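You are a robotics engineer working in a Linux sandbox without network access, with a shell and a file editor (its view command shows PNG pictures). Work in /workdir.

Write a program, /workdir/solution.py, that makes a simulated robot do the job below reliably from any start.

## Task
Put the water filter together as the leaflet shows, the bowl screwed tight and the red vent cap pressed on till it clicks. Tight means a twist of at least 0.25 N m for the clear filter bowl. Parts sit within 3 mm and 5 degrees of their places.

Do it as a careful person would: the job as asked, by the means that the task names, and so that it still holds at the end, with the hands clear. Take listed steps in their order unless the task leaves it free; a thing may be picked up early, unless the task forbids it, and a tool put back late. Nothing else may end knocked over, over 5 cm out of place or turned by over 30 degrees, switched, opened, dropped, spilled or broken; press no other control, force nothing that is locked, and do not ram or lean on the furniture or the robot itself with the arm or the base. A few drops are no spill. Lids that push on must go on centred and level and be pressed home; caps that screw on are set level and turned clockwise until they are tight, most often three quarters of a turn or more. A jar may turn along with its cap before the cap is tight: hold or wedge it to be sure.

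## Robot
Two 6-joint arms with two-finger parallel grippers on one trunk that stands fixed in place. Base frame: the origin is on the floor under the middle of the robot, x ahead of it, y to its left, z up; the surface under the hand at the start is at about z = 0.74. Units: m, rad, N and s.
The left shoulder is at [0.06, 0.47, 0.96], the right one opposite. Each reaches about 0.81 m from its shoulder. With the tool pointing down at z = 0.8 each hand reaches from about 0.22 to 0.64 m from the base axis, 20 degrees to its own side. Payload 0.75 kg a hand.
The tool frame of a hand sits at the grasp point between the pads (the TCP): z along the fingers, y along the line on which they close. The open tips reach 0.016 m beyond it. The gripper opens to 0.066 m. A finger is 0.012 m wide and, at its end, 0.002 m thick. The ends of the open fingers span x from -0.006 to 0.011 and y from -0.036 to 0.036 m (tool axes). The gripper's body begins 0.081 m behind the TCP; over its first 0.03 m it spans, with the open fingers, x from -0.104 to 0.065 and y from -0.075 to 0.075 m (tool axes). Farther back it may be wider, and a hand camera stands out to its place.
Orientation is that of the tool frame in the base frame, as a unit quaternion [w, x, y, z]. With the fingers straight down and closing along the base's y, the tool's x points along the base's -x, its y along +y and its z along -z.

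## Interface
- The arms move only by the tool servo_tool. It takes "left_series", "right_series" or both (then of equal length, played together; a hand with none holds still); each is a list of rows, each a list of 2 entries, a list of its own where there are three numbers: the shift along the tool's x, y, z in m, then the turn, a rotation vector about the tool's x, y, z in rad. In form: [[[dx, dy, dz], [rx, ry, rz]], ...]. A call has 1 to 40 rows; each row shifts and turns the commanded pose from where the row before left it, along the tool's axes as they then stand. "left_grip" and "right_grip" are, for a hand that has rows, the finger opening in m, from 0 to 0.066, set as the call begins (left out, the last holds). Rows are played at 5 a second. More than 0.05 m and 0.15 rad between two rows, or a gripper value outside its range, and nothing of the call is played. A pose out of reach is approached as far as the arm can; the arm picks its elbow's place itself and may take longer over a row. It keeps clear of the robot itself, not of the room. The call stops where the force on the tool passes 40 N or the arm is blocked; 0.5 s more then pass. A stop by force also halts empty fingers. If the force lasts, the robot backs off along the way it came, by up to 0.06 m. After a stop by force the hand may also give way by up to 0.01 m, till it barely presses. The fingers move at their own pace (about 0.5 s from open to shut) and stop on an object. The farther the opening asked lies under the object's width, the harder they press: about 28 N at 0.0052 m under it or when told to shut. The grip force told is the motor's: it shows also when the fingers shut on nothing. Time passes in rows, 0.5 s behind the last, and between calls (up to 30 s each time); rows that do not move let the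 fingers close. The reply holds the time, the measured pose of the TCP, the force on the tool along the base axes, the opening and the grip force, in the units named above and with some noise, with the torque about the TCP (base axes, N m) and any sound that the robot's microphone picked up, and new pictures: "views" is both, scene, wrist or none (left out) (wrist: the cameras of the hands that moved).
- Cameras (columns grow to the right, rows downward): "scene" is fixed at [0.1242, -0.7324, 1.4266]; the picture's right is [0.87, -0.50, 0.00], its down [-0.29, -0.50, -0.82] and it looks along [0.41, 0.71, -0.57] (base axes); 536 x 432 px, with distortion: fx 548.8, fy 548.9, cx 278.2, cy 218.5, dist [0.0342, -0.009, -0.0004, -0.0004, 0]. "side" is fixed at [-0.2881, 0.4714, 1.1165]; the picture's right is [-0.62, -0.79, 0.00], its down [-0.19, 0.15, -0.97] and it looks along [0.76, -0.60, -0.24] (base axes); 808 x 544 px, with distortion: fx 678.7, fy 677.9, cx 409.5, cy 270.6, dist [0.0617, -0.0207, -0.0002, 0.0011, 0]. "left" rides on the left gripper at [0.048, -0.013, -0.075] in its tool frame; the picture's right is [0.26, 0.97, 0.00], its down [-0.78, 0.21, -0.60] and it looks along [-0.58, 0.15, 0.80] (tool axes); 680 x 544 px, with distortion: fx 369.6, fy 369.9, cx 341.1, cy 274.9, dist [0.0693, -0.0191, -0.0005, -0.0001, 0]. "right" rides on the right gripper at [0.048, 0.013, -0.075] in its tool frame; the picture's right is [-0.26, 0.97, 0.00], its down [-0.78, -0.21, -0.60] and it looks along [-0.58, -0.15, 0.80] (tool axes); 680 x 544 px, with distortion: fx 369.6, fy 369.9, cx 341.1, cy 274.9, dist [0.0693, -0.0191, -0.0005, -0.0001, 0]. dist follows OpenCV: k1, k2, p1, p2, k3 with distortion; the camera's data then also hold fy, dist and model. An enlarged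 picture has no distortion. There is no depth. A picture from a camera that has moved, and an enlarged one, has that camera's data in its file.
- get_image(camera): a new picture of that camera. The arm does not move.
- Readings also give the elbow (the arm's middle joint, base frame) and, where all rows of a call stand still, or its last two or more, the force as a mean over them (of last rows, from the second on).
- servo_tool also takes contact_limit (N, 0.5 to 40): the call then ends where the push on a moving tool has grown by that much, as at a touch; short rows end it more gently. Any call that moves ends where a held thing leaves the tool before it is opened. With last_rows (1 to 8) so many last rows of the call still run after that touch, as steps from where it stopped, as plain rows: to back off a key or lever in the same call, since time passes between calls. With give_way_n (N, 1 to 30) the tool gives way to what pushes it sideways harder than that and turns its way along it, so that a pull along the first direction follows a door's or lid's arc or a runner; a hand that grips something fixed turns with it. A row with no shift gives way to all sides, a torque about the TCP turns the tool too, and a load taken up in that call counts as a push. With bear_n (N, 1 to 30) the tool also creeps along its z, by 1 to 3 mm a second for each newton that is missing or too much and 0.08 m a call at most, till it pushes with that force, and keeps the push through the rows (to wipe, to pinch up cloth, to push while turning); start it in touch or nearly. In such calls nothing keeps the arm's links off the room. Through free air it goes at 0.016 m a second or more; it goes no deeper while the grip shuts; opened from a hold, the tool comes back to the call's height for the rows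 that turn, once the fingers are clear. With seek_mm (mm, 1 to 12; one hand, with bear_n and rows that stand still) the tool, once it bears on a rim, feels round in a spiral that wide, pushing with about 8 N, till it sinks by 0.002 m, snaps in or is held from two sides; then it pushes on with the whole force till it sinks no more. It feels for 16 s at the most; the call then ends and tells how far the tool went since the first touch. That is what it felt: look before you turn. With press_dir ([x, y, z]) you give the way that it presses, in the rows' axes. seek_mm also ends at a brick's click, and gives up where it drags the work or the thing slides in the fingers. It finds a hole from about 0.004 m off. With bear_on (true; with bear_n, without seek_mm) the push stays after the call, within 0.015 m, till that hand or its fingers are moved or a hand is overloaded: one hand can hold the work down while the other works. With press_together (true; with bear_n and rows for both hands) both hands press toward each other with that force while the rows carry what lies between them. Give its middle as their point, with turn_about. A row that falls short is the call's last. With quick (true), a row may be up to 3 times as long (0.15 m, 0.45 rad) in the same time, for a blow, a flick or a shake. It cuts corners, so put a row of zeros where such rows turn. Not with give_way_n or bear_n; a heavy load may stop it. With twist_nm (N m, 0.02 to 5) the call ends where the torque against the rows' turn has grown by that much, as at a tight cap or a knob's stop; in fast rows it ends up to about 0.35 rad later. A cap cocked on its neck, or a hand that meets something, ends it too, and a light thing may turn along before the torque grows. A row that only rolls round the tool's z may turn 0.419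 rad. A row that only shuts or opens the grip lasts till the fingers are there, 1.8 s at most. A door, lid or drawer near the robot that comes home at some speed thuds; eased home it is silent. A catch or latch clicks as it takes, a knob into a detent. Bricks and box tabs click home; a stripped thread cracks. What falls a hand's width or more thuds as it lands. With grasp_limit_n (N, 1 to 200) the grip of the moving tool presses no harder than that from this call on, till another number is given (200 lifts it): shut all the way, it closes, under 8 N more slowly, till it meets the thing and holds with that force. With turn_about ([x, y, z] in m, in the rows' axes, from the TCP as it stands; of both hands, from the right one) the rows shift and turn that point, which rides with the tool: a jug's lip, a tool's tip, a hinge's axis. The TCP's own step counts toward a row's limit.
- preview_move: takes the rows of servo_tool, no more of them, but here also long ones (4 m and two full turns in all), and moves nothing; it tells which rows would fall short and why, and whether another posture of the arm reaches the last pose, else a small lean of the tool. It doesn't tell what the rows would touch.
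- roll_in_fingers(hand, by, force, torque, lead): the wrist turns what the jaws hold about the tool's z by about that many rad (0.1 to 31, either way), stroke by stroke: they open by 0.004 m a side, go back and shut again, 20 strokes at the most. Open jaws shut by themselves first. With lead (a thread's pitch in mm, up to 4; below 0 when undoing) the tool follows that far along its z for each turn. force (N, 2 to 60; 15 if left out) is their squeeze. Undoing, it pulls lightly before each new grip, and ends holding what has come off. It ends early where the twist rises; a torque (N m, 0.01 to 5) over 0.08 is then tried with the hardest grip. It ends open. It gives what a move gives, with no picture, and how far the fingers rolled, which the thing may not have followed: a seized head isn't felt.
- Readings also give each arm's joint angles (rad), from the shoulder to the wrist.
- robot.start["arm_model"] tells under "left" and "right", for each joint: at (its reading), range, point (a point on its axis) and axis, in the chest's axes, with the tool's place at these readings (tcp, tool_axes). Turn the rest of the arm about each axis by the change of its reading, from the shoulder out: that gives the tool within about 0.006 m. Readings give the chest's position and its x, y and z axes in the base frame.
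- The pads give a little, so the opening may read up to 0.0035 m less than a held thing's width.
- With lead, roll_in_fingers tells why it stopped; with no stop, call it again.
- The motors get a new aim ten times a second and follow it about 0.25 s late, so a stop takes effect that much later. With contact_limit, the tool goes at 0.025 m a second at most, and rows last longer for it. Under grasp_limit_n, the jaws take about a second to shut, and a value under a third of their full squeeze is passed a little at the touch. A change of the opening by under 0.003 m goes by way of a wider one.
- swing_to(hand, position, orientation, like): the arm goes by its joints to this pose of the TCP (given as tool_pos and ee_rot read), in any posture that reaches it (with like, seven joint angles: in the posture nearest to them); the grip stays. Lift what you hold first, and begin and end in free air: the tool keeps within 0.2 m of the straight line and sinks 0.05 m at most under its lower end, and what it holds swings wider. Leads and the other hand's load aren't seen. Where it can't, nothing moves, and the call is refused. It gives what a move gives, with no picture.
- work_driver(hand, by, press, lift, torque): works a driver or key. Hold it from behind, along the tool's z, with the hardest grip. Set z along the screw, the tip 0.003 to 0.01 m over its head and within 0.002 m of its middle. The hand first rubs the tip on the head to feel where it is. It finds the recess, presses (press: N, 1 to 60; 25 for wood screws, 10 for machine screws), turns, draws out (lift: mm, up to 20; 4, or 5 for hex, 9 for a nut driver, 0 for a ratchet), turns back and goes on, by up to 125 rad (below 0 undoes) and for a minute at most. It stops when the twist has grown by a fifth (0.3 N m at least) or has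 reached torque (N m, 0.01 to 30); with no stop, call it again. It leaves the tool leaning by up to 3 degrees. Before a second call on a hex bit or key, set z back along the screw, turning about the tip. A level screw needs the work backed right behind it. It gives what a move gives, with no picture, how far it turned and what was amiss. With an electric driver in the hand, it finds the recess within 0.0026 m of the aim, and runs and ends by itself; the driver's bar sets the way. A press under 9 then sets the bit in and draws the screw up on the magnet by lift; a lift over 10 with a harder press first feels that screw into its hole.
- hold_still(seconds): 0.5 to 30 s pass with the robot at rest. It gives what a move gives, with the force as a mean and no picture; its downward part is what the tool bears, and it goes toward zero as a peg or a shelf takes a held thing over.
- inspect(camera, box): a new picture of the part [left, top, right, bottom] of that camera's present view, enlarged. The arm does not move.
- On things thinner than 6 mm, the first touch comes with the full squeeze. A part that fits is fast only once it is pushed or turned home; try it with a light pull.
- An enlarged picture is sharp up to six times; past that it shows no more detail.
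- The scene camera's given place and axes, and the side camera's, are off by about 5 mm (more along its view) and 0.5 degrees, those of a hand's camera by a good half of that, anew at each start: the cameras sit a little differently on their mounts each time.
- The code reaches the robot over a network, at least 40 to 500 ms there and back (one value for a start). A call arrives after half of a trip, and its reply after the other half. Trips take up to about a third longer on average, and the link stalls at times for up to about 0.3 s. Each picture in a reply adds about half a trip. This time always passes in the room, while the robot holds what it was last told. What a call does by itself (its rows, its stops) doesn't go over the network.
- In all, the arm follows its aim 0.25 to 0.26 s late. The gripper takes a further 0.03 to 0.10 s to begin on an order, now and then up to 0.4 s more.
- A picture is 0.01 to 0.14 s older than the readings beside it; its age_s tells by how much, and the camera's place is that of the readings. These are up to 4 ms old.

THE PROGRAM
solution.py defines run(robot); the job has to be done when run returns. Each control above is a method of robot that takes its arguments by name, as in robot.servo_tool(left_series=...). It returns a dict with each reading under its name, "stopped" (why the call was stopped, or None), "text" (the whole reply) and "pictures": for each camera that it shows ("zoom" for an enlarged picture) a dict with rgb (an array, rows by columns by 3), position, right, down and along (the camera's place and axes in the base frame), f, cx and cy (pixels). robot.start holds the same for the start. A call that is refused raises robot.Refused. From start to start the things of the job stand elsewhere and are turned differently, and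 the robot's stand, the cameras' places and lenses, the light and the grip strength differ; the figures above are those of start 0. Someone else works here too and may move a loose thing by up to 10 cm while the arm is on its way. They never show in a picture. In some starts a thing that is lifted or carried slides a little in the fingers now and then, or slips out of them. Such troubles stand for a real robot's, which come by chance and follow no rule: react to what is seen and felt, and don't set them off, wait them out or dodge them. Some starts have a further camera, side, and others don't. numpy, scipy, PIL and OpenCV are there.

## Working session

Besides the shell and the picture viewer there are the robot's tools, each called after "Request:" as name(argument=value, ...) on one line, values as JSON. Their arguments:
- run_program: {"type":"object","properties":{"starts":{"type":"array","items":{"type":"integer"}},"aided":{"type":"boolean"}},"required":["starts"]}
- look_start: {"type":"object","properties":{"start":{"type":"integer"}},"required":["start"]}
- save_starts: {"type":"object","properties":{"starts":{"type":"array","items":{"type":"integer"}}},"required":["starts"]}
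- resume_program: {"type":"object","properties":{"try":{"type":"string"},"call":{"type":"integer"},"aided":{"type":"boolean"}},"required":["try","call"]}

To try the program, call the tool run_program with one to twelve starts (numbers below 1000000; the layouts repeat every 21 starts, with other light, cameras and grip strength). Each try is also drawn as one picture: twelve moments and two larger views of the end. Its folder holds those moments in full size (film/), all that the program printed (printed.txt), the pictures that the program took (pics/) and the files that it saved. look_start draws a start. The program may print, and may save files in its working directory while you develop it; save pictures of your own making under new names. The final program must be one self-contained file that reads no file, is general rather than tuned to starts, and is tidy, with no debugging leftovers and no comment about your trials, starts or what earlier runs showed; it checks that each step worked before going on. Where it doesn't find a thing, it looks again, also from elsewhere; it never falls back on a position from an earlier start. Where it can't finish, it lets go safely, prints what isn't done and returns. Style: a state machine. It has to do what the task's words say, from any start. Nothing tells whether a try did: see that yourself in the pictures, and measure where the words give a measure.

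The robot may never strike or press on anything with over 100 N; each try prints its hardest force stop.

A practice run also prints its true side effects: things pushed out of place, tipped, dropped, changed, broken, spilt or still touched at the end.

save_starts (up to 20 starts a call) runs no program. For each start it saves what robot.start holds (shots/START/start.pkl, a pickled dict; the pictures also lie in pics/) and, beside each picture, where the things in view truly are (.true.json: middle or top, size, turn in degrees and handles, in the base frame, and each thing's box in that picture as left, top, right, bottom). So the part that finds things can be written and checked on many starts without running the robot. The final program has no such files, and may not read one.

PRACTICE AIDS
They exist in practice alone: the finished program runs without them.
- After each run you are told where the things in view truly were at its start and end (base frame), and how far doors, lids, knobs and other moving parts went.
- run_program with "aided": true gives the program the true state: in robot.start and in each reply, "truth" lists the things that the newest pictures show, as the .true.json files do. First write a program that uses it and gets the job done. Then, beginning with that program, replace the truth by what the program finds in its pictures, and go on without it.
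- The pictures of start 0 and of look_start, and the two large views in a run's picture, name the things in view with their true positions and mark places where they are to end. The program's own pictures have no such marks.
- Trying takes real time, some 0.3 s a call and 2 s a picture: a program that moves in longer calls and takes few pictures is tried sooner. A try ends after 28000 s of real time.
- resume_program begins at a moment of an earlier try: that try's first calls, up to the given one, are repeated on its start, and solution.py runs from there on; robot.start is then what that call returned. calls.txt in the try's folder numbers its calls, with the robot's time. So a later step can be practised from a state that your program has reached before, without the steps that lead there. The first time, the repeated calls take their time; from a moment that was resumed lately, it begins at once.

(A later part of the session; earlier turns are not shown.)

```bash
cd /workdir && cat src/5_room.py
```

```text
# ---------------------------------------------------------------- room to move

def span(x, y, z):
    """The corners of a box, from its ranges in mm."""
    return MM * np.array([[a, b, c] for a in x for b in y for c in z], float)


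@lru_cache(maxsize=None)
def hand_pieces(hand, opening_mm):
    """The hand in its tool frame: two fingers, then rails, camera, bracket and body."""
    camera = -13 if hand == "left" else 13
    boxes = [((-26, 26), (-75, 75), (-104, -77)), ((36, 66), (camera - 16, camera + 16), (-100, -72)),
             ((-106, -58), (-24, 24), (-150, -96)), ((-58, -30), (-14, 14), (-145, -112)),
             ((-34, 34), (-34, 34), (-228, -80))]
    return [Piece(finger(side, opening_mm * MM, True), "black") for side in (-1, 1)] + [Piece(span(*box)) for box in boxes]


PLATFORM_EDGE = np.array([[x, y, 0.83] for x in (0.14, 0.19) for y in np.arange(-0.34, 0.35, 0.03)])


def round_a_pipe(scene):
    """Whether the ring lies round one of the pipes that run from the head down into the table."""
    x, y, _ = apply(inverse(scene.pose_of("head")), scene.pose_of("ring")[:3, 3])
    return np.hypot(x, abs(y) - PIPE_FOOT) < 25 * MM


def gap_to(pieces, frame, points):
    """A lower bound on the distance from convex pieces at a pose to a set of points."""
    local = apply(inverse(frame), points[np.linalg.norm(points - frame[:3, 3], axis=1) < 0.28])
    if not len(local):
        return 0.05
    return min(float((local @ piece.planes[:, :3].T + piece.planes[:, 3]).max(1).min()) for piece in pieces)


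def lowest(pieces, frame):
    return min(float(apply(frame, piece.points)[:, 2].min()) for piece in pieces)


def gap_to_line(first, last, points):
    share = np.clip((points - first) @ (last - first) / norm(last - first) ** 2, 0, 1)
    return float(np.linalg.norm(points - first - share[:, None] * (last - first), axis=1).min())


class Room:
    """What one hand has to keep clear of, with what it may be carrying."""

    def __init__(self, scene, hand, opening, ignore=(), other_arm=True, floor=0.0):
        self.arm = scene.arms[hand]
        self.mishaps = [mishap[1:] for mishap in scene.mishaps if mishap[0] == hand]
        self.pieces = list(hand_pieces(hand, round(opening / MM)))
        clouds = [PLATFORM_EDGE]
        for name in set(scene.anchors) - set(ignore):
            if scene.parent(name) == hand:
                self.pieces.append(Piece(apply(scene.local(name), skin(name))))
            else:
                clouds.append(apply(scene.pose_of(name), skin(name)))
        self.points = np.vstack(clouds)
        self.above_floor = self.points[self.points[:, 2] > floor]
        self.other = next(arm for arm in scene.arms.values() if arm is not self.arm) if other_arm else None

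    def clearance(self, tool):
        """How far the hand and forearm stay from things. Fingers and load may pass those below the floor."""
        joints = self.arm.chain(self.arm.solve(tool))[1]
        body, ends = self.pieces[2:7], self.pieces[:2] + self.pieces[7:]
        gaps = [gap_to(ends, tool, self.above_floor), lowest(ends, tool) - TABLE_Z + 0.013,
                gap_to(body, tool, self.points), lowest(body, tool) - TABLE_Z,
                gap_to_line(joints[2], joints[3], self.points) - 0.04]
        if self.other:
            other_tool, other_joints, _ = self.other.chain(self.other.joints)
            line = np.vstack([np.linspace(other_joints[2], other_joints[3], 8), np.linspace(other_joints[3], other_tool[:3, 3], 6)])
            gaps += [gap_to_line(joints[2], joints[3], line) - 0.11, gap_to_line(joints[3], tool[:3, 3], line) - 0.15]
        return min(gaps)


# ---------------------------------------------------------------- choosing a hold

@dataclass
class Hold:
    """How a part is taken: the point of the jaws that lies on its axis and how high up that is (mm),
    the leans to choose from (degrees), and the opening before and during the hold."""
    pad: tuple
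    height: float
    leans: tuple
    opening: float
    width: float


ANY_LEAN = (30, 35, 25, 40, 45, 50, 20, 15)
HOLDS = {
    "ring": Hold((6.5, 27.6, 15.5), 5, (45, 50, 40), 0.018, 0.003),
    "yellow": Hold((3.0, 0, 4.0), 28, ANY_LEAN, WIDE_OPEN, 0.042),
    "green": Hold((3.0, 0, 4.0), 19, ANY_LEAN, WIDE_OPEN, 0.042),
    "bowl": Hold((3.0, 0, 4.0), 48, (35, 40, 45, 30, 50, 25), WIDE_OPEN, 0.0575),
    "cap": Hold((4.0, 0, 11.0), 11, ANY_LEAN, 0.04, 0.017),
}

# Heights of a part's foot over the head's base: at home, and where it passes the top of the assembly.
SEATS = {"ring": BLOCK_TOP, "yellow": NECK_TOP, "green": NECK_TOP + 48 * MM, "bowl": 38.5 * MM, "cap": BOWL_TOP}
ENTRIES = {"ring": TUBE_TOP, "yellow": TUBE_TOP, "green": TUBE_TOP, "bowl": TUBE_TOP, "cap": 157 * MM}
THREAD_START, THREAD_PITCH = 47.5 * MM, 3 * MM
THREAD_LENGTH = 2 * np.pi * (THREAD_START - SEATS["bowl"]) / THREAD_PITCH
TIP_CLEARANCE = 3.0 * MM
FINGERTIP = MM * np.array([8.0, 0.0, 16.5])
PRESS_OPENINGS = {"ring": 0.053, "yellow": 0.028, "green": 0.028, "cap": 0.005}


def holding(name, frame, azimuth, lean, side):
    """The tool's pose when it holds a part that rests at a pose. The fingertips keep above what it rests on."""
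    x, y, z = MM * np.array(HOLDS[name].pad)
    rotation = leaning(azimuth, lean)
    point = apply(frame, HOLDS[name].height * MM * UP) - side * y * unit(np.cross(frame[:3, 2], heading(azimuth)))
    tool = pose(rotation, point - rotation @ [x, 0, z])
    tips = apply(tool, finger(1, 0, False))[:, 2].min()
    return shifted(tool, max(lowest(SHAPES[name].pieces[:1], frame) + TIP_CLEARANCE - tips, 0.0) * UP)


def bringing(local, frame, azimuth):
    """The tool's pose, turned to an azimuth, that brings a part to a pose. Local is how the part sits in the hand."""
    x, _, z = about_z(-azimuth) @ frame[:3, 2]
    rotation = about_z(azimuth) @ about_y(np.arctan2(x, z) - np.arctan2(local[0, 2], local[2, 2]))
    rotation = turn_between(rotation @ local[:3, 2], frame[:3, 2]) @ rotation
    return pose(rotation, frame[:3, 3] - rotation @ local[:3, 3])


def pressing(name, foot, azimuth, lean):
    """The tool's pose with the fingertips on top of a part, on either side of its axis."""
    rotation = leaning(azimuth, lean)
    return pose(rotation, foot + SHAPES[name].height * UP - rotation @ FINGERTIP)


def turning(foot, azimuth, lean):
    """The tool's pose with the bowl deep between the fingers, for turning it."""
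    rotation = leaning(azimuth, lean)
    return pose(rotation, foot + 64 * MM * UP - rotation @ (MM * np.array([3.0, 0.0, -4.0])))


def sides_of(name):
    """The ring is taken by its wall, so that it stays round, and may then lie to either side."""
    return (1, -1) if HOLDS[name].pad[1] else (1,)


def backed(tool, distance, steep=False):
    """The tool drawn back along its fingers or, if steep, straight up."""
    return shifted(tool, distance * (UP if steep else -tool[:3, 2]))


def standing_off(name, tool, steep):
    """The pose from which a hand looks at a part before it comes down on it."""
    rise = TABLE_Z + SHAPES[name].height + 0.03 - tool[2, 3]
    return backed(tool, max(rise, 0.045) if steep else max(rise / -tool[2, 2], 0.06), steep)


def strain(arm, tool):
    """How awkward a pose is for an arm; infinite if it is out of reach."""
    joints = arm.solve(tool)
    stretch = arm.stretch(tool)
    if stretch > 0.985 or arm.margin(joints) < 0.08:
        return np.inf
    return 4 * ramp(stretch, 0.93, 0.985) ** 2 + 3 * ramp(-abs(joints[4]), -0.3, -0.1) + 0.2 * abs(joints[3])


def crowding(clearance):
    return np.inf if clearance < 0.5 * MM else 6 * ramp(-clearance, -0.016, -0.0005) ** 2


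def best_azimuth(room, poses_at, name, frame, shunned=np.zeros(3)):
    """The cost and azimuth of the easiest way to go through some poses at a part. The jaws go across one that lies.

    Ways that have failed before cost more, and so do those along a shunned direction.
    """
    place = frame[:3, 3]
    ahead = azimuth_of(place - room.arm.shoulder)
    if name != "ring" and abs(frame[2, 2]) < 0.95:
        offsets = wrap(azimuth_of(frame[:3, 2]) + np.array([0.0, np.pi]) - ahead)
    else:
        offsets = np.arange(-105, 106, 7.5) * DEG
        ahead += np.pi * (poses_at(ahead)[0][:3, 2] @ heading(ahead) < 0)
    best = np.inf, None
    for offset in sorted(offsets, key=abs):
        azimuth = ahead + offset
        poses = poses_at(azimuth)
        cost = 0.6 * abs(offset) + abs(heading(azimuth) @ shunned) + max(strain(room.arm, tool) for tool in poses)
        cost += sum(0.3 + (abs(wrap(way - azimuth)) < 12 * DEG) for where, way in room.mishaps if norm(where - place) < 0.02)
        if cost < best[0]:
            cost += crowding(min(room.clearance(tool) for tool in poses))
            best = min(best, (cost, azimuth), key=lambda option: option[0])
    return best


@dataclass
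class Plan:
    """One carry of a part: to the head, or to a pose of rest on the table."""
    cost: float
    name: str
    hand: str
    lean: float
    side: int
    pick_azimuth: float
    steep: bool
    place_azimuth: float
    rest: np.ndarray = None


NO_PLAN = Plan(np.inf, None, None, 0.0, 0, 0.0, False, 0.0)


def table_option(room, name, frame, lean, side):
    """The cost and azimuth of the easiest way to a part that rests at a pose, and whether that way is steep."""
    def option(steep):
        def poses_at(azimuth):
            tool = holding(name, frame, azimuth, lean, side)
            return [tool, backed(tool, 0.015, steep), backed(tool, 0.035, steep), standing_off(name, tool, steep), backed(tool, 0.03, True)]

        cost, azimuth = best_azimuth(room, poses_at, name, frame)
        return cost + steep, azimuth, steep

    along = option(False)
    return along if along[0] < 2.5 or abs(lean) > 41 * DEG else min(along, option(True), key=lambda way: way[0])


def head_option(room, name, head, lean, side):
    def poses_at(azimuth):
        seated = holding(name, shifted(head, max(SEATS[name], NECK_TOP * (name == "ring")) * UP), azimuth, lean, side)
        return [seated, backed(seated, 0.04), holding(name, shifted(head, (ENTRIES[name] + 0.012) * UP), azimuth, lean, side)]

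    return best_azimuth(room, poses_at, name, head)


def plan_direct(scene, name, frame):
    """The easiest way for one hand to take a part that stands at a pose to the head."""
    plans = []
    head = scene.pose_of("head")
    for hand in HANDS:
        room = Room(scene, hand, HOLDS[name].opening, [name], other_arm=False)
        floor = head[2, 3] + (TUBE_TOP if name == "ring" else max(SEATS[name], NECK_TOP)) + 3 * MM
        over_head = Room(scene, hand, HOLDS[name].opening, [name], other_arm=False, floor=floor)
        for (rank, lean), side in product(enumerate(np.array(HOLDS[name].leans) * DEG), sides_of(name)):
            place_cost, place_azimuth = head_option(over_head, name, head, lean, side)
            if place_cost < np.inf:
                pick_cost, *pick = table_option(room, name, frame, lean, side)
                plans.append(Plan(0.2 * rank + pick_cost + 1.5 * place_cost, name, hand, lean, side, *pick, place_azimuth))
    return min([NO_PLAN] + plans, key=lambda plan: plan.cost)


def free_spots(scene, name):
    """A few open places on the table that both hands reach, the most open first."""
    places = table_grid(0.02, (0.32, 0.47, -0.2, 0.21))
    others = np.vstack([apply(scene.pose_of(other), skin(other))[::3] for other in scene.anchors if other != name])
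    openness = np.linalg.norm(places[:, None, :2] - others[:, :2], axis=2).min(1) - SHAPES[name].radius
    score = np.minimum(openness, 0.07) - 0.1 * np.linalg.norm(places[:, :2] - [0.39, 0.0], axis=1)
    spots = []
    while len(spots) < 4 and openness[score.argmax()] > 0.025 and score.max() > -1:
        spots.append(places[score.argmax()])
        score[np.linalg.norm(places - spots[-1], axis=1) < 0.07] = -1
    return spots


def table_holds(scene, name, leans=None):
    """Every way to take a part from where it is, the easiest first: room, lean and side, with their table option."""
    holds = []
    leans = leans or range(65 if name == "bowl" else 50, 19, -5)
    for hand in HANDS:
        room = Room(scene, hand, HOLDS[name].opening, [name], other_arm=False)
        for lean, side in product(np.array(leans) * DEG, sides_of(name)):
            holds.append((room, lean, side, *table_option(room, name, scene.pose_of(name), lean, side)))
    return sorted(holds, key=lambda hold: hold[3])


def plan_relay(scene, name):
    """The easiest way to take a part to a free spot on the table, from which it can go on to the head."""
    best = NO_PLAN
    holds = table_holds(scene, name)
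    for spot in free_spots(scene, name):
        rest = resting(name, spot)
        onward = plan_direct(scene, name, rest).cost
        for room, lean, side, pick_cost, *pick in holds:
            if onward + pick_cost < best.cost:
                place_cost, place_azimuth, _ = table_option(room, name, rest, lean, side)
                plan = Plan(onward + pick_cost + place_cost, name, room.arm.hand, lean, side, *pick, place_azimuth, rest)
                best = min(best, plan, key=lambda option: option.cost)
    return best


def free_rests(scene, name):
    """Poses to put a part down in, each with a cost: upright, or else lying so that a hand can stand it up next."""
    rooms = [Room(scene, hand, HOLDS[name].opening, [name], other_arm=False) for hand in HANDS]
    rests = []
    for spot in free_spots(scene, name):
        rests.append((0.0, resting(name, spot)))
        for azimuth in np.arange(-120, 121, 30) * DEG if name != "ring" else []:
            rest = resting(name, spot, azimuth + np.pi, 90 * DEG)
            tool = holding(name, rest, azimuth, 50 * DEG, 1)
            rests.append((8 + min(strain(room.arm, tool) + crowding(room.clearance(tool)) for room in rooms), rest))
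    return sorted(rests, key=lambda option: option[0])


def best_rest(room, name, local, rests):
    """The cost and azimuth of the easiest way to put down a held part, and the pose that it is left in."""
    best = np.inf, None, None
    for rest_cost, rest in rests:
        def poses_at(azimuth):
            tool = bringing(local, rest, azimuth)
            return [tool, backed(tool, 0.03, steep=True), backed(tool, 0.06)]

        if rest_cost < best[0]:
            cost, azimuth = best_azimuth(room, poses_at, name, rest)
            best = min(best, (rest_cost + cost, azimuth, rest), key=lambda option: option[0])
    return best


def plan_righting(scene, name):
    """The easiest way to get a part that has fallen to stand on the table again, or one step nearer to that."""
    best = NO_PLAN
    frame, rests = scene.pose_of(name), free_rests(scene, name)
    for room, lean, side, pick_cost, pick_azimuth, steep in table_holds(scene, name, range(-60, 61, 10)):
        if pick_cost < best.cost:
            local = inverse(holding(name, frame, pick_azimuth, lean, side)) @ frame
            place_cost, *place = best_rest(room, name, local, rests)
            plan = Plan(pick_cost + place_cost, name, room.arm.hand, lean, side, pick_azimuth, steep, *place)
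            best = min(best, plan, key=lambda option: option.cost)
    return best


def plan_carry(scene, name):
    """Plan to take a part to the head or, where that is awkward, first to a better spot."""
    direct = plan_direct(scene, name, scene.pose_of(name))
    relay = plan_relay(scene, name) if direct.cost > 5 else NO_PLAN
    return relay if relay.cost + 3 < direct.cost else direct


def neighbours(scene, first, second):
    return norm((scene.pose_of(first) - scene.pose_of(second))[:2, 3]) < 0.18


def plan_with_room(planner, scene, name, others):
    """A planner's plan for a part or, if another part makes that awkward, a plan to move the other one."""
    plan = planner(scene, name)
    for other in others:
        if plan.cost > 7 and (neighbours(scene, other, name) or neighbours(scene, other, "head")):
            without = scene.copy()
            without.forget(other)
            if planner(without, name).cost < plan.cost - 3:
                relay = plan_relay(scene, other)
                if relay.cost < plan.cost + 2:
                    return relay
    return plan


def plan_next(scene, name, later):
    """Plan the next part's carry. First move a later part that it would shut in, or that is in its way."""
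    afterward = scene.copy()
    afterward.put(name, pose(None, SEATS[name] * UP), ON_HEAD, "head")
    for other in later:
        if neighbours(scene, other, "head") and table_holds(afterward, other)[0][3] > table_holds(scene, other)[0][3] + 2.5:
            relay = plan_relay(scene, other)
            if relay.cost < np.inf:
                return relay
    return plan_with_room(plan_carry, scene, name, later)


def plan_press(scene, name):
    """The easiest way to press down a part that is on the head, with a finger on its high side if it is askew."""
    head, frame = scene.pose_of("head"), scene.pose_of(name)
    floor = head[2, 3] + max(SEATS[name] + SHAPES[name].height, NECK_TOP) + 3 * MM
    feet = apply(head, SEATS[name] * UP), frame[:3, 3] + 0.02 * UP
    plans = []
    for hand in HANDS:
        room = Room(scene, hand, PRESS_OPENINGS[name], [name], other_arm=False, floor=floor)
        for rank, lean in enumerate(np.array(ANY_LEAN) * DEG):
            cost, azimuth = best_azimuth(room, lambda azimuth: [pressing(name, foot, azimuth, lean) for foot in feet],
                                         name, head, shunned=25 * frame[:3, 2])
            plans.append(Plan(cost + 0.2 * rank, name, hand, lean, 1, azimuth, True, azimuth))
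    return min([NO_PLAN] + plans, key=lambda plan: plan.cost)


def plan_strokes(scene, lean_cost, longest):
    """The easiest long stroke round the bowl on its neck. The more upright the hand, the more twist its grip passes on."""
    foot = scene.pose_of("bowl")[:3, 3]
    best = NO_PLAN
    for hand in HANDS:
        room = Room(scene, hand, WIDE_OPEN, PARTS[:4], other_arm=False)
        azimuths = azimuth_of(foot - room.arm.shoulder) + np.arange(40, -41, -5) * DEG
        for lean in np.arange(15, 56, 2.5) * DEG:
            tools = [turning(foot, azimuth, lean) for azimuth in azimuths]
            costs = np.array([strain(room.arm, tool) + crowding(room.clearance(tool)) for tool in tools])
            for first, last in combinations(range(len(tools)), 2):
                angle = azimuths[first] - azimuths[last]
                cost = (1 + 0.6 * costs[first:last + 1].max() + lean_cost * lean) / min(angle, longest)
                plan = Plan(cost, "bowl", hand, lean, 1, azimuths[first], False, azimuths[last])
                best = min(best, plan, key=lambda option: option.cost)
    return best
```

```bash
cd /workdir && cat src/6_cell.py && cat t27.py && cat t32.py
```

```text
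# ---------------------------------------------------------------- looking and moving

class Trouble(Exception):
    """A step did not go as expected."""


class Cell:
    """The robot at its table: it looks, moves, and keeps the scene up to date."""

    def __init__(self, robot):
        self.robot = robot
        self.sounds = []
        self.arms = {hand: Arm(robot, hand, self.sounds) for hand in HANDS}
        self.scene = Scene(self.arms)
        self.casts = {}
        self.first_views = [self.view(camera, picture) for camera, picture in robot.start["pictures"].items()]
        for view in self.first_views:
            if view.camera in HANDS:
                self.scene.observe_fingers(view)
                self.casts[view.camera] = None  # A hand may start out with little of the table in sight.

    def view(self, camera, picture):
        view = View(camera, picture, self.arms, self.casts.get(camera))
        self.casts[camera] = view.cast
        if camera in HANDS:
            self.arms[camera].note_camera(view)
        return view

    def look(self, camera):
        if camera in HANDS:
            reply = self.arms[camera].play([self.arms[camera].command], views="wrist")
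        else:
            reply = self.robot.get_image(camera=camera)
            self.sounds += heard_in(reply)
        return self.view(camera, reply["pictures"][camera])

    def close_up(self, camera, points):
        """An enlarged view of some points in the room, if they are in the camera's picture."""
        view = copy.copy(next(view for view in self.first_views if view.camera == camera))
        if camera in HANDS:
            arm = self.arms[camera]
            view.joints, view.read_pose = {camera: arm.joints}, arm.tool @ arm.camera
        pixels = view.pixels(apply(inverse(self.scene.camera_pose(view)), points))
        if not view.contains(pixels).all():
            return None
        half = view.size / 2 * np.clip((np.ptp(pixels, axis=0) / view.size).max() + 0.04, 1 / 6, 1)
        middle = np.clip((pixels.min(0) + pixels.max(0)) / 2, half, view.size - half)
        box = [int(edge) for edge in np.concatenate([middle - half, middle + half])]
        reply = self.robot.inspect(camera=camera, box=box)
        self.sounds += heard_in(reply)
        closer = View(camera, reply["pictures"]["zoom"], self.arms, view.cast)
        closer.white = view.white
        return closer

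    def close_ups(self, cameras, *names):
        points = np.vstack([apply(self.scene.pose_of(name), skin(name)) for name in names])
        return [view for view in [self.close_up(camera, points) for camera in cameras] if view]

    def look_all(self):
        return [self.look(camera) for camera in self.casts]

    def move(self, hand, *goals, step=0.012, **options):
        """Take the tool straight through some true poses."""
        arm = self.arms[hand]
        path = [arm.joints]
        for goal in goals:
            path += path[-1:] + arm.path(path[-1], self.scene.reading_for(hand, goal, path[-1]), step)
        return arm.follow(path[2:], **options)

    def miss(self, hand, goal, point=(0.0, 0.0, 0.0)):
        """How far a point of the tool is from where it should be; height counts half."""
        tool = self.scene.pose_of(hand)
        shift = (apply(tool, np.array(point)) - apply(goal, np.array(point))) * [1, 1, 0.5]
        return max(norm(shift), 0.03 * norm(turn_vector(tool[:3, :3].T @ goal[:3, :3])))

    def move_freely(self, hand, goal, **options):
        """Take the tool straight to a true pose, where nothing should hold it back."""
        if self.move(hand, goal, **options)["stopped"] or self.miss(hand, goal) > 0.008:
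            raise Trouble("the %s hand is held back" % hand)

    def settle(self, hand, goal, tolerance, point=(0.0, 0.0, 0.0)):
        """Take the tool to a true pose in free air. Small corrections need a run-up from above."""
        arm = self.arms[hand]
        if not arm.synced:
            arm.sync()
        for leeway in MM * np.array([0.0, 0.0, 0.0, 0.2, 0.4, 0.8, 1.2, 1.6, 2.0, 2.5]):
            miss = self.miss(hand, goal, point)
            if miss < tolerance + leeway:
                return
            aim = shifted(goal, arm.bias)
            run_up = [shifted(aim, 7 * MM * UP)] if miss < 4 * MM else []
            if self.move(hand, *run_up, aim, step=np.clip(miss / 5, 0.003, 0.012))["stopped"]:
                raise Trouble("the %s hand was stopped on its way" % hand)
            error = apply(goal, np.array(point)) - apply(self.scene.pose_of(hand), np.array(point))
            arm.bias = np.clip(arm.bias + 0.5 * error, -5 * MM, 5 * MM)
        raise Trouble("the %s hand does not come to its place" % hand)

    def routes(self, hand, goal):
        """Lists of poses by way of which the tool might go to a goal, the shortest first."""
        arm = self.arms[hand]
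        start = self.scene.pose_of(hand)

        def raised(tool, height, back=0.0):
            inward = unit((arm.shoulder - tool[:3, 3]) * [1, 1, 0])
            tool = shifted(tool, max(height - tool[2, 3], 0.0) * UP + back * inward)
            while arm.stretch(tool) > 0.975:
                tool = shifted(tool, 0.004 * inward)
            return tool

        yield [goal]
        for back in (0.0, 0.06, 0.13):
            for height in (0.80, 0.85, 0.90, 0.94, 0.99, 1.04):
                first, last = raised(start, height, back), raised(goal, height, back)
                yield [first, goal]
                yield [last, goal]
                yield [first, last, goal]

    def free_route(self, hand, goal, opening):
        """The first of the routes that keeps well clear of everything, or else the clearest."""
        arm = self.arms[hand]
        room = Room(self.scene, hand, opening)
        ends = [(tool[:3, 3], room.clearance(tool)) for tool in (self.scene.pose_of(hand), goal)]
        best = -np.inf, None
        for route in self.routes(hand, goal):
            path, worst = [arm.joints], 0.0
            for target in route:
                path += arm.path(path[-1], self.scene.reading_for(hand, target, path[-1]), 0.015)
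            for joints in path[1:-1]:
                tool = self.scene.tool_at(hand, joints)
                wanted = min([0.025] + [gap - MM + 0.2 * norm(tool[:3, 3] - place) for place, gap in ends])
                worst = min(worst, room.clearance(tool) - wanted, 0.99 - arm.stretch(arm.chain(joints)[0]))
                if worst < best[0]:
                    break
            best = max(best, (worst, route), key=lambda option: option[0])
            if worst == 0.0:
                break
        if best[0] < -0.02:
            raise Trouble("there is no free way for the %s hand" % hand)
        return best[1]

    def travel(self, hand, goal, opening=None):
        """Take the tool to a true pose by a free route. Where the arm can't follow a row, go on in shorter ones."""
        arm = self.arms[hand]
        arm.bias = np.zeros(3)
        for step in (0.03, 0.015, 0.008):
            if not arm.synced:
                arm.sync()
            route = self.free_route(hand, goal, max(arm.opening, opening or 0.0))
            reply = self.move(hand, *route, step=step, **({} if opening is None else {hand + "_grip": opening}))
            if "out of reach" not in reply["text"]:
                break
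        if reply["stopped"] or self.miss(hand, goal) > 0.03:
            raise Trouble("the %s hand was stopped on its way (%s)" % (hand, reply["stopped"] or "out of reach"))

    def sweep(self, hand, goals, **options):
        """Take the tool through close true poses without a pause."""
        arm = self.arms[hand]
        path = [arm.joints]
        for goal in goals:
            path.append(self.scene.reading_for(hand, goal, path[-1]))
        return arm.follow(path[1:], **options)

    def park(self, hand):
        """Take a hand out of the way, to where its camera sees the table and, once it is found, the head."""
        side = self.arms[hand].side
        place = np.array([0.33, side * 0.33, 1.0])
        rotation = leaning(-side * 35 * DEG, 10 * DEG)
        if "head" in self.scene.anchors:
            head = self.scene.pose_of("head")[:3, 3]
            place -= max(0.24 - norm((head - place)[:2]), 0.0) * unit((head - place) * [1, 1, 0])
            rotation = leaning(azimuth_of(head - place), 20 * DEG)
        away = inverse(pose(rotation, place)) @ self.scene.pose_of(hand)
        if norm(away[:3, 3]) > 0.03 or norm(turn_vector(away[:3, :3])) > 5 * DEG:
            self.travel(hand, pose(rotation, place))
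        if self.arms[hand].opening < WIDE_OPEN - 0.005:
            self.arms[hand].grip(WIDE_OPEN)
import glob,re
for f in sorted(glob.glob('runs/0[2-5]*/log.txt')):
    L=open(f).read().split('\n')
    for i,l in enumerate(L):
        if 'STATE fit_ring' in l:
            j=next((k for k in range(i+1,len(L)) if 'STATE' in L[k]),None)
            if j is None or 'check' not in L[j]: continue
            b=[x for x in L[i:j] if '>> ring' in x]; a=next((x for x in L[j:] if '>> ring' in x),'')
            pl=[x for x in L[:i] if 'STATE approach ring' in x]
            print(f[5:-8].ljust(15),len(b)-1,re.search(r'tilt \S+ foot-head \[.*?\]',b[-1]).group(0),b[-1].split('|')[-1][-34:] if '|' in b[-1] else '','->',a.split('|')[-1][-28:] if '|' in a else '', pl[-1].split('ring')[1][:45] if pl else '')
from lay import *
import sys,time
cases=[(s,n,pose(None,p)) for k in '12' for s,n,p,c in pickle.load(open('tmp/hard%s.pkl'%k,'rb')) if c==np.inf]+[c for k in '12' for c in pickle.load(open('tmp/fall%s.pkl'%k,'rb'))]
def about_x(a): return turn([a,0,0])
for s,name,frame in cases:
    sc=true_scene(s)
    for o in PARTS[:PARTS.index(name)]: sc.put(o,pose(None,SEATS[o]*UP),ON_HEAD,'head')
    for o in PARTS[PARTS.index(name)+1:]: sc.forget(o)
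    sc.put(name,frame,ON_TABLE); out=[]; t0=time.time()
    lying=name!='ring' and abs(frame[2,2])<.95; mid=middle_of(name,frame)
    narrow=min(HOLDS[name].opening,{'ring':.012,'cap':.027}.get(name,2*SHAPES[name].radius+.009))
    azs=azimuth_of(frame[:3,2])+np.array([0,180,15,-15,165,195])*DEG if lying else np.arange(-180,180,7.5)*DEG
    for label,op,rolls,A in (('base',HOLDS[name].opening,[0],azs[:2] if lying else azs),('narrow',narrow,[0],azs),('roll',narrow,[-15,15]+[-30,30,-45,45]*int(lying),azs)):
        best=-1
        for hand in HANDS:
            room=Room(sc,hand,op,[name],other_arm=False)
            for lean,az,roll,side in product(np.arange(-70,71,10)*DEG,A,rolls,sides_of(name)):
                tool=holding(name,frame,az,lean,side)
                if roll:
                    tool=about(apply(tool,MM*np.array(HOLDS[name].pad)*[1,0,1]),turn(roll*DEG*heading(az)))@tool
                    tool=shifted(tool,max(TABLE_Z+.003-min(apply(tool,finger(k,op,False))[:,2].min() for k in (1,-1)),0)*UP)
                if strain(room.arm,tool)==np.inf: continue
                c=room.clearance(tool)
                if c>best: best=max(best,min(c,max(min(room.clearance(backed(tool,x,st)) for x in (.015,.035)) for st in (0,1))))
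        out.append('%s %5.1f'%(label,best*1e3))
    # fingertip shove
    pts=apply(frame,skin(name)); oth=np.vstack([apply(sc.pose_of(o),skin(o)) for o in sc.anchors if o!=name]); oth=oth[np.linalg.norm(oth-mid,axis=1)<.2]
    def gap(shift): return np.linalg.norm((pts[::2]+shift)[:,None]-oth,axis=2).min() if len(oth) else 1
    g0=gap(0); best=-1; ok=0
    for way in np.arange(0,360,20)*DEG:
        d=heading(way)
        if min(gap(x*d) for x in (.01,.02,.03,.045))<min(g0-.001,.008): continue
        back=((mid-pts)@d).max(); bw=-1
        for hand in HANDS:
            room=Room(sc,hand,0.0,[],other_arm=False); free=Room(sc,hand,0.0,[name],other_arm=False); ahead=azimuth_of(mid-room.arm.shoulder)
            for lean,off,extra in product(np.arange(0,61,15)*DEG,np.arange(-90,91,15)*DEG,(.005,.012)):
                rot=leaning(ahead+off,lean); tip=mid-(back+extra)*d; tip[2]=TABLE_Z+max(.005,.9*min(mid[2]-TABLE_Z,.025))
                tool=pose(rot,tip-rot@FINGERTIP)
                if strain(room.arm,tool)==np.inf: continue
                c=room.clearance(tool)
                if c>bw: bw=max(bw,min(c,room.clearance(backed(tool,.015)),room.clearance(backed(tool,.04)),*[free.clearance(shifted(tool,x*d)) for x in (.015,.03,.045)]))
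        best=max(best,bw); ok+=bw>.001
    print(s,name,np.round(apply(inverse(sc.pose_of('head')),mid)[:2]/MM),'lying' if lying else 'up',*out,'shove %5.1f (%d ways)'%(best*1e3,ok),'%.0fs'%(time.time()-t0),flush=True)
```

```bash
cd /workdir && python3 t27.py | cut -c1-200 | tail -70
```

```text
024_start3      2 tilt 3.7 foot-head [-0.9  0.  50.3] [520. -51. 794.] tilt 3 yaw -179.0 -> -50. 774.] tilt 0 yaw -179.0  right cost 0.6 lean 45 side -1 az 25 27 spot
024_start5      3 tilt 0.4 foot-head [-0.3  0.3 49.2]  [520. -50. 793.] tilt 0 yaw -52.0 ->  -50. 774.] tilt 0 yaw -50.0  left cost 0.7 lean 45 side 1 az -34 -40 spot
024_start6      1 tilt 0.9 foot-head [ 1.2 -0.  50.7]  571. -100.  795.] tilt 1 yaw -6.0 ->  -100.  774.] tilt 0 yaw 2.0  right cost 0.9 lean 45 side 1 az 66 50 spot 
028_start10     2 tilt 0.2 foot-head [ 0.5  0.4 50.7] [521.   0. 795.] tilt 0 yaw -145.0 ->   0. 774.] tilt 0 yaw -145.0  right cost 0.8 lean 40 side 1 az 46 45 spot 
028_start11     1 tilt 0.8 foot-head [-0.2 -0.9 50.8]  [520.  49. 795.] tilt 1 yaw -67.0 ->   50. 774.] tilt 0 yaw -67.0  left cost 0.6 lean 45 side -1 az -37 -57 spo
028_start3      2 tilt 0.2 foot-head [-0.4 -0.5 50.6] [520. -50. 795.] tilt 0 yaw -174.0 -> -50. 774.] tilt 0 yaw -174.0  right cost 0.6 lean 45 side -1 az 25 27 spot
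028_start7      2 tilt 0.4 foot-head [-0.   0.5 51. ] [520. -49. 795.] tilt 1 yaw -169.0 -> -50. 774.] tilt 0 yaw -169.0  left cost 4.1 lean 50 side 1 az -35 -93 spot
028_start8      2 tilt 0.3 foot-head [-0.2  0.4 50.8]  [520.   1. 795.] tilt 0 yaw 147.0 ->    0. 774.] tilt 0 yaw 147.0  left cost 0.5 lean 45 side 1 az -36 -30 spot
028_start9      1 tilt 3.3 foot-head [ 0.4  0.9 48. ]  [570.  51. 792.] tilt 3 yaw 114.0 ->   51. 793.] tilt 3 yaw 118.0  left cost 0.5 lean 45 side -1 az -26 -54 spo
038_start10     1 tilt 0.3 foot-head [ 0.1  0.3 50.8] [520.   1. 795.] tilt 0 yaw -139.0 ->   0. 774.] tilt 0 yaw -138.0  right cost 0.5 lean 45 side 1 az 51 60 spot 
038_start12     1 tilt 0.3 foot-head [ 0.8 -0.  51.9] ) [521.  50. 796.] tilt 1 yaw 21.0 -> .  50. 774.] tilt 0 yaw 21.0  left cost 0.6 lean 45 side -1 az -54 -57 spo
038_start13     4 tilt 0.5 foot-head [-0.6  0.5 51.3]  [519. 151. 796.] tilt 1 yaw 138.0 ->  150. 774.] tilt 0 yaw 136.0  left cost 0.8 lean 45 side 1 az -32 -12 spot
038_start14     1 tilt 0.4 foot-head [ 0.3 -0.2 51.8] ) [520. -50. 796.] tilt 0 yaw 35.0 -> . -50. 774.] tilt 0 yaw 38.0  left cost 0.8 lean 45 side -1 az -32 -56 spo
038_start5      1 tilt 1.6 foot-head [-0.4  0.4 45.9]  [520. -50. 790.] tilt 1 yaw -53.0 ->  -50. 774.] tilt 0 yaw -51.0  left cost 0.7 lean 45 side 1 az -34 -40 spot
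038_start6      1 tilt 0.2 foot-head [ 0.7  0.4 51.7]  [571. -99. 796.] tilt 0 yaw -12.0 -> 100.  786.] tilt 8 yaw -13.0  right cost 0.9 lean 45 side -1 az 40 20 spot
045_start1003   2 tilt 0.2 foot-head [-0.4 -0.1 51.4]  [519.  50. 796.] tilt 0 yaw -79.0 ->   50. 774.] tilt 0 yaw -79.0  left cost 1.0 lean 45 side -1 az -19 -79 spo
045_start1004   1 tilt 0.2 foot-head [-0.2 -0.6 50.5]  [520. -50. 795.] tilt 0 yaw 100.0 ->  -49. 774.] tilt 0 yaw 102.0  right cost 0.7 lean 45 side 1 az 20 57 spot 
045_start1005   1 tilt 0.6 foot-head [-0.3  0.2 51.5]  474. -261.  796.] tilt 1 yaw 22.0 -> -261.  774.] tilt 0 yaw 23.0  right cost 1.1 lean 45 side -1 az 33 11 spot
045_start1006   1 tilt 0.2 foot-head [ 0.3 -1.  50.9] ) [520.  49. 795.] tilt 0 yaw -2.0 -> 9.  51. 774.] tilt 0 yaw 0.0  right cost 0.7 lean 45 side 1 az 77 56 spot 
045_start1007   2 tilt 0.4 foot-head [ 0.2  0.  52.5]  [520.  50. 797.] tilt 1 yaw 165.0 ->   50. 774.] tilt 0 yaw 165.0  left cost 0.6 lean 45 side -1 az -32 -57 spo
045_start1009   3 tilt 0.4 foot-head [-0.9 -0.5 50.7]  [519. -51. 795.] tilt 0 yaw 114.0 ->  -50. 774.] tilt 0 yaw 113.0  left cost 0.8 lean 45 side 1 az -77 -41 spot
046_start2019   3 tilt 0.3 foot-head [-0.3  0.4 51.4] [520. -50. 796.] tilt 0 yaw -176.0 -> -50. 774.] tilt 0 yaw -176.0  right cost 0.6 lean 45 side -1 az 26 27 spot
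046_start2020   3 tilt 0.2 foot-head [ 0.2 -0.5 52.1]  [570.   0. 797.] tilt 0 yaw 122.0 ->    0. 774.] tilt 0 yaw 122.0  right cost 0.7 lean 45 side -1 az 18 35 spot
046_start2023   1 tilt 0.2 foot-head [-0.7 -0.9 52.6] [520. -50. 797.] tilt 1 yaw -150.0 -> -50. 774.] tilt 0 yaw -150.0  left cost 4.8 lean 50 side 1 az -39 -93 spot
046_start2024   1 tilt 0.4 foot-head [ 0.8  0.1 52.1]  [521.   0. 796.] tilt 0 yaw 138.0 ->    0. 774.] tilt 0 yaw 135.0  left cost 0.5 lean 45 side 1 az -30 -30 spot
046_start2025   2 tilt 0.5 foot-head [ 0.3 -0.7 50.7]  [570.  50. 795.] tilt 1 yaw 149.0 ->   51. 774.] tilt 0 yaw 147.0  left cost 0.5 lean 45 side 1 az -25 -24 spot
046_start2026   1 tilt 0.5 foot-head [-0.1 -0.1 50.2] [520.   0. 795.] tilt 0 yaw -145.0 ->   0. 774.] tilt 0 yaw -145.0  right cost 0.8 lean 40 side 1 az 46 45 spot 
046_start2027   3 tilt 0.2 foot-head [-0.3 -0.3 49.1]  [520.  50. 793.] tilt 0 yaw -69.0 ->   50. 774.] tilt 0 yaw -69.0  left cost 0.6 lean 45 side -1 az -37 -57 spo
046_start2030   1 tilt 0.5 foot-head [ 0.2 -0.  50.6] ) [520. -50. 795.] tilt 0 yaw 98.0 -> . -50. 774.] tilt 0 yaw 98.0  left cost 0.6 lean 45 side -1 az -89 -48 spo
046_start2031   3 tilt 0.5 foot-head [-0.2 -1.  52.4] [520. -50. 797.] tilt 1 yaw -149.0 -> -50. 774.] tilt 0 yaw -151.0  right cost 1.8 lean 45 side 1 az 83 -2 spot 
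051_start2020   1 tilt 0.8 foot-head [-0.1  1.1 51.6]  [570.   1. 796.] tilt 1 yaw 122.0 ->   1. 789.] tilt 14 yaw 123.0  right cost 0.7 lean 45 side -1 az 18 35 spot
051_start2020   1 tilt 0.4 foot-head [-0.6 -0.4 50. ]  [570.   0. 794.] tilt 1 yaw 126.0 ->    0. 774.] tilt 0 yaw 125.0  left cost 1.8 lean 45 side 1 az -41 -43 spot
051_start2021   2 tilt 0.3 foot-head [-0.1  0.5 51.5]  [520. -49. 796.] tilt 0 yaw -43.0 ->  -50. 774.] tilt 0 yaw -43.0  left cost 0.7 lean 45 side -1 az -64 -55 spo
051_start2030   1 tilt 2.2 foot-head [-0.1 -0.4 49.6] ) [520. -50. 794.] tilt 2 yaw 97.0 -> . -50. 774.] tilt 0 yaw 97.0  left cost 0.6 lean 45 side -1 az -89 -48 spo
051_start3004   3 tilt 0.8 foot-head [ 0.8 -0.4 50.8] ) [521. -50. 795.] tilt 1 yaw 82.0 -> . -50. 774.] tilt 0 yaw 87.0  left cost 0.6 lean 45 side 1 az -41 -41 spot
051_start3006   1 tilt 0.8 foot-head [-0.3  0.6 50.6] [520. -49. 795.] tilt 1 yaw -175.0 -> -51. 774.] tilt 0 yaw -176.0  right cost 0.6 lean 45 side -1 az 25 27 spot
052_start2020   5 tilt 0.2 foot-head [-0.7 -0.1 51.1]  [570.   1. 795.] tilt 0 yaw 130.0 ->    0. 774.] tilt 0 yaw 130.0  left cost 0.6 lean 45 side 1 az -78 -35 spot
053_start4000   1 tilt 0.4 foot-head [ 0.7  0.7 51.5] [521.   1. 796.] tilt 1 yaw -112.0 ->   1. 774.] tilt 0 yaw -112.0  right cost 0.8 lean 50 side 1 az 34 60 spot 
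053_start4001   5 tilt 2.3 foot-head [-1.  -0.1 50.5]  [519.  50. 795.] tilt 2 yaw -68.0 ->   51. 774.] tilt 0 yaw -67.0  left cost 0.6 lean 45 side -1 az -26 -57 spo
053_start4002   1 tilt 0.8 foot-head [-0.6 -0.5 50.8] ) [519.  49. 795.] tilt 1 yaw 23.0 -> .  51. 774.] tilt 0 yaw 22.0  left cost 0.6 lean 45 side -1 az -54 -57 spo
053_start4003   3 tilt 0.3 foot-head [-0.8 -0.  50.5]  [519. 150. 795.] tilt 0 yaw 137.0 ->  150. 774.] tilt 0 yaw 137.0  left cost 0.8 lean 45 side 1 az -33 -12 spot
053_start4004   2 tilt 0.4 foot-head [-0.1  0.1 51.5] ) [520. -49. 796.] tilt 0 yaw 98.0 -> . -50. 774.] tilt 0 yaw 97.0  left cost 0.7 lean 45 side -1 az -89 -48 spo
053_start4005   1 tilt 0.4 foot-head [ 0.5 -0.8 52.1] [520. -51. 796.] tilt 0 yaw -134.0 -> -51. 774.] tilt 0 yaw -134.0  left cost 0.3 lean 45 side -1 az -45 -55 spo
053_start4006   1 tilt 0.5 foot-head [-0.5  0.5 48.7] [519.  50. 793.] tilt 0 yaw -106.0 ->  50. 774.] tilt 0 yaw -107.0  left cost 1.9 lean 50 side -1 az -26 -94 spo
053_start4007   1 tilt 0.6 foot-head [ 0.7  0.6 51.6] ) [521. -49. 796.] tilt 1 yaw 61.0 -> . -51. 774.] tilt 0 yaw 65.0  right cost 0.6 lean 45 side -1 az 32 27 spot
053_start4008   2 tilt 0.4 foot-head [-0.3  0.3 50.5]  474. -261.  795.] tilt 0 yaw 23.0 -> -262.  774.] tilt 0 yaw 23.0  right cost 1.1 lean 45 side -1 az 33 11 spot
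053_start4009   1 tilt 0.5 foot-head [ 0.1 -0.2 50.1] ) [520.  50. 794.] tilt 1 yaw -3.0 -> .  50. 774.] tilt 0 yaw -2.0  right cost 0.7 lean 45 side 1 az 76 55 spot 
053_start4010   2 tilt 0.2 foot-head [-0.4 -0.6 51.8]  [520.  50. 796.] tilt 0 yaw 168.0 ->   51. 774.] tilt 0 yaw 168.0  left cost 0.6 lean 45 side -1 az -32 -57 spo
054_start4012   3 tilt 0.3 foot-head [-0.8  0.5 51.3] ) [519. -50. 795.] tilt 0 yaw 80.0 ->  -50. 788.] tilt 11 yaw 81.0  left cost 0.6 lean 45 side 1 az -40 -41 spot
054_start4012   2 tilt 0.4 foot-head [ 0.8 -0.2 51.4] ) [521. -50. 796.] tilt 1 yaw 52.0 -> . -50. 774.] tilt 0 yaw 47.0  right cost 0.8 lean 40 side -1 az 49 35 spot
054_start4014   3 tilt 0.3 foot-head [-0.4 -0.7 50.2] [520. -51. 794.] tilt 1 yaw -176.0 -> -50. 774.] tilt 0 yaw -176.0  right cost 0.6 lean 45 side -1 az 25 27 spot
054_start4015   4 tilt 0.3 foot-head [-1.  -0.2 52.5]  [569.   0. 797.] tilt 0 yaw 121.0 ->    0. 774.] tilt 0 yaw 119.0  right cost 0.7 lean 45 side -1 az 19 35 spot
054_start4016   3 tilt 0.2 foot-head [ 0.  -0.  51.5]  [520. -50. 796.] tilt 0 yaw -82.0 ->  -50. 774.] tilt 0 yaw -82.0  left cost 0.8 lean 45 side -1 az -23 -55 spo
054_start4017   1 tilt 0.4 foot-head [-0.3  1.1 51.5] ) [570. -99. 796.] tilt 0 yaw -2.0 -> -101.  774.] tilt 0 yaw -1.0  right cost 0.9 lean 45 side 1 az 66 50 spot 
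054_start4018   2 tilt 0.4 foot-head [ 0.1  0.5 51.8] [520. -49. 796.] tilt 1 yaw -158.0 -> -50. 774.] tilt 0 yaw -157.0  left cost 4.5 lean 50 side 1 az -40 -93 spot
054_start4019   1 tilt 0.4 foot-head [-0.5  1.  51.2]  [519.   1. 796.] tilt 0 yaw 115.0 ->    1. 774.] tilt 0 yaw 115.0  left cost 0.5 lean 45 side -1 az -36 -60 spo
054_start4020   1 tilt 0.9 foot-head [ 0.1 -0.4 50.7]  [570.  50. 795.] tilt 1 yaw 115.0 ->   50. 774.] tilt 0 yaw 115.0  left cost 0.5 lean 45 side -1 az -26 -54 spo
054_start4021   2 tilt 0.5 foot-head [-0.5  0.9 51.4] [519.   1. 796.] tilt 1 yaw -146.0 ->  1. 790.] tilt 14 yaw -146.0  right cost 0.8 lean 40 side 1 az 47 45 spot 
054_start4021   1 tilt 0.6 foot-head [ 0.1  1.  51.4] [520.   1. 796.] tilt 1 yaw -105.0 ->  1. 789.] tilt 13 yaw -106.0  right cost 1.0 lean 45 side 1 az 51 60 spot 
054_start4021   3 tilt 0.3 foot-head [-0.2 -1.  52.2]  [520.  -1. 796.] tilt 0 yaw -79.0 ->  -1. 789.] tilt 15 yaw -79.0  right cost 1.5 lean 45 side -1 az 35 23 spot
054_start4021   1 tilt 0.2 foot-head [ 1.  -0.6 50.1]  [521.   0. 794.] tilt 0 yaw -26.0 ->    0. 774.] tilt 0 yaw -24.0  right cost 2.1 lean 45 side 1 az 35 75 spot 
054_start4022   1 tilt 0.5 foot-head [-0.4  0.6 51.4]  [520.  50. 796.] tilt 0 yaw -66.0 ->   50. 774.] tilt 0 yaw -66.0  left cost 0.6 lean 45 side -1 az -37 -57 spo
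054_start4023   1 tilt 0.2 foot-head [-0.3  0.4 50.8] ) [519.  50. 795.] tilt 0 yaw 17.0 -> .  51. 774.] tilt 0 yaw 17.0  right cost 0.5 lean 40 side -1 az 59 48 spot
054_start4024   2 tilt 0.6 foot-head [ 0.4  0.9 51.1]  [520. 151. 795.] tilt 0 yaw 136.0 ->  149. 774.] tilt 0 yaw 135.0  left cost 0.8 lean 45 side 1 az -33 -12 spot
```

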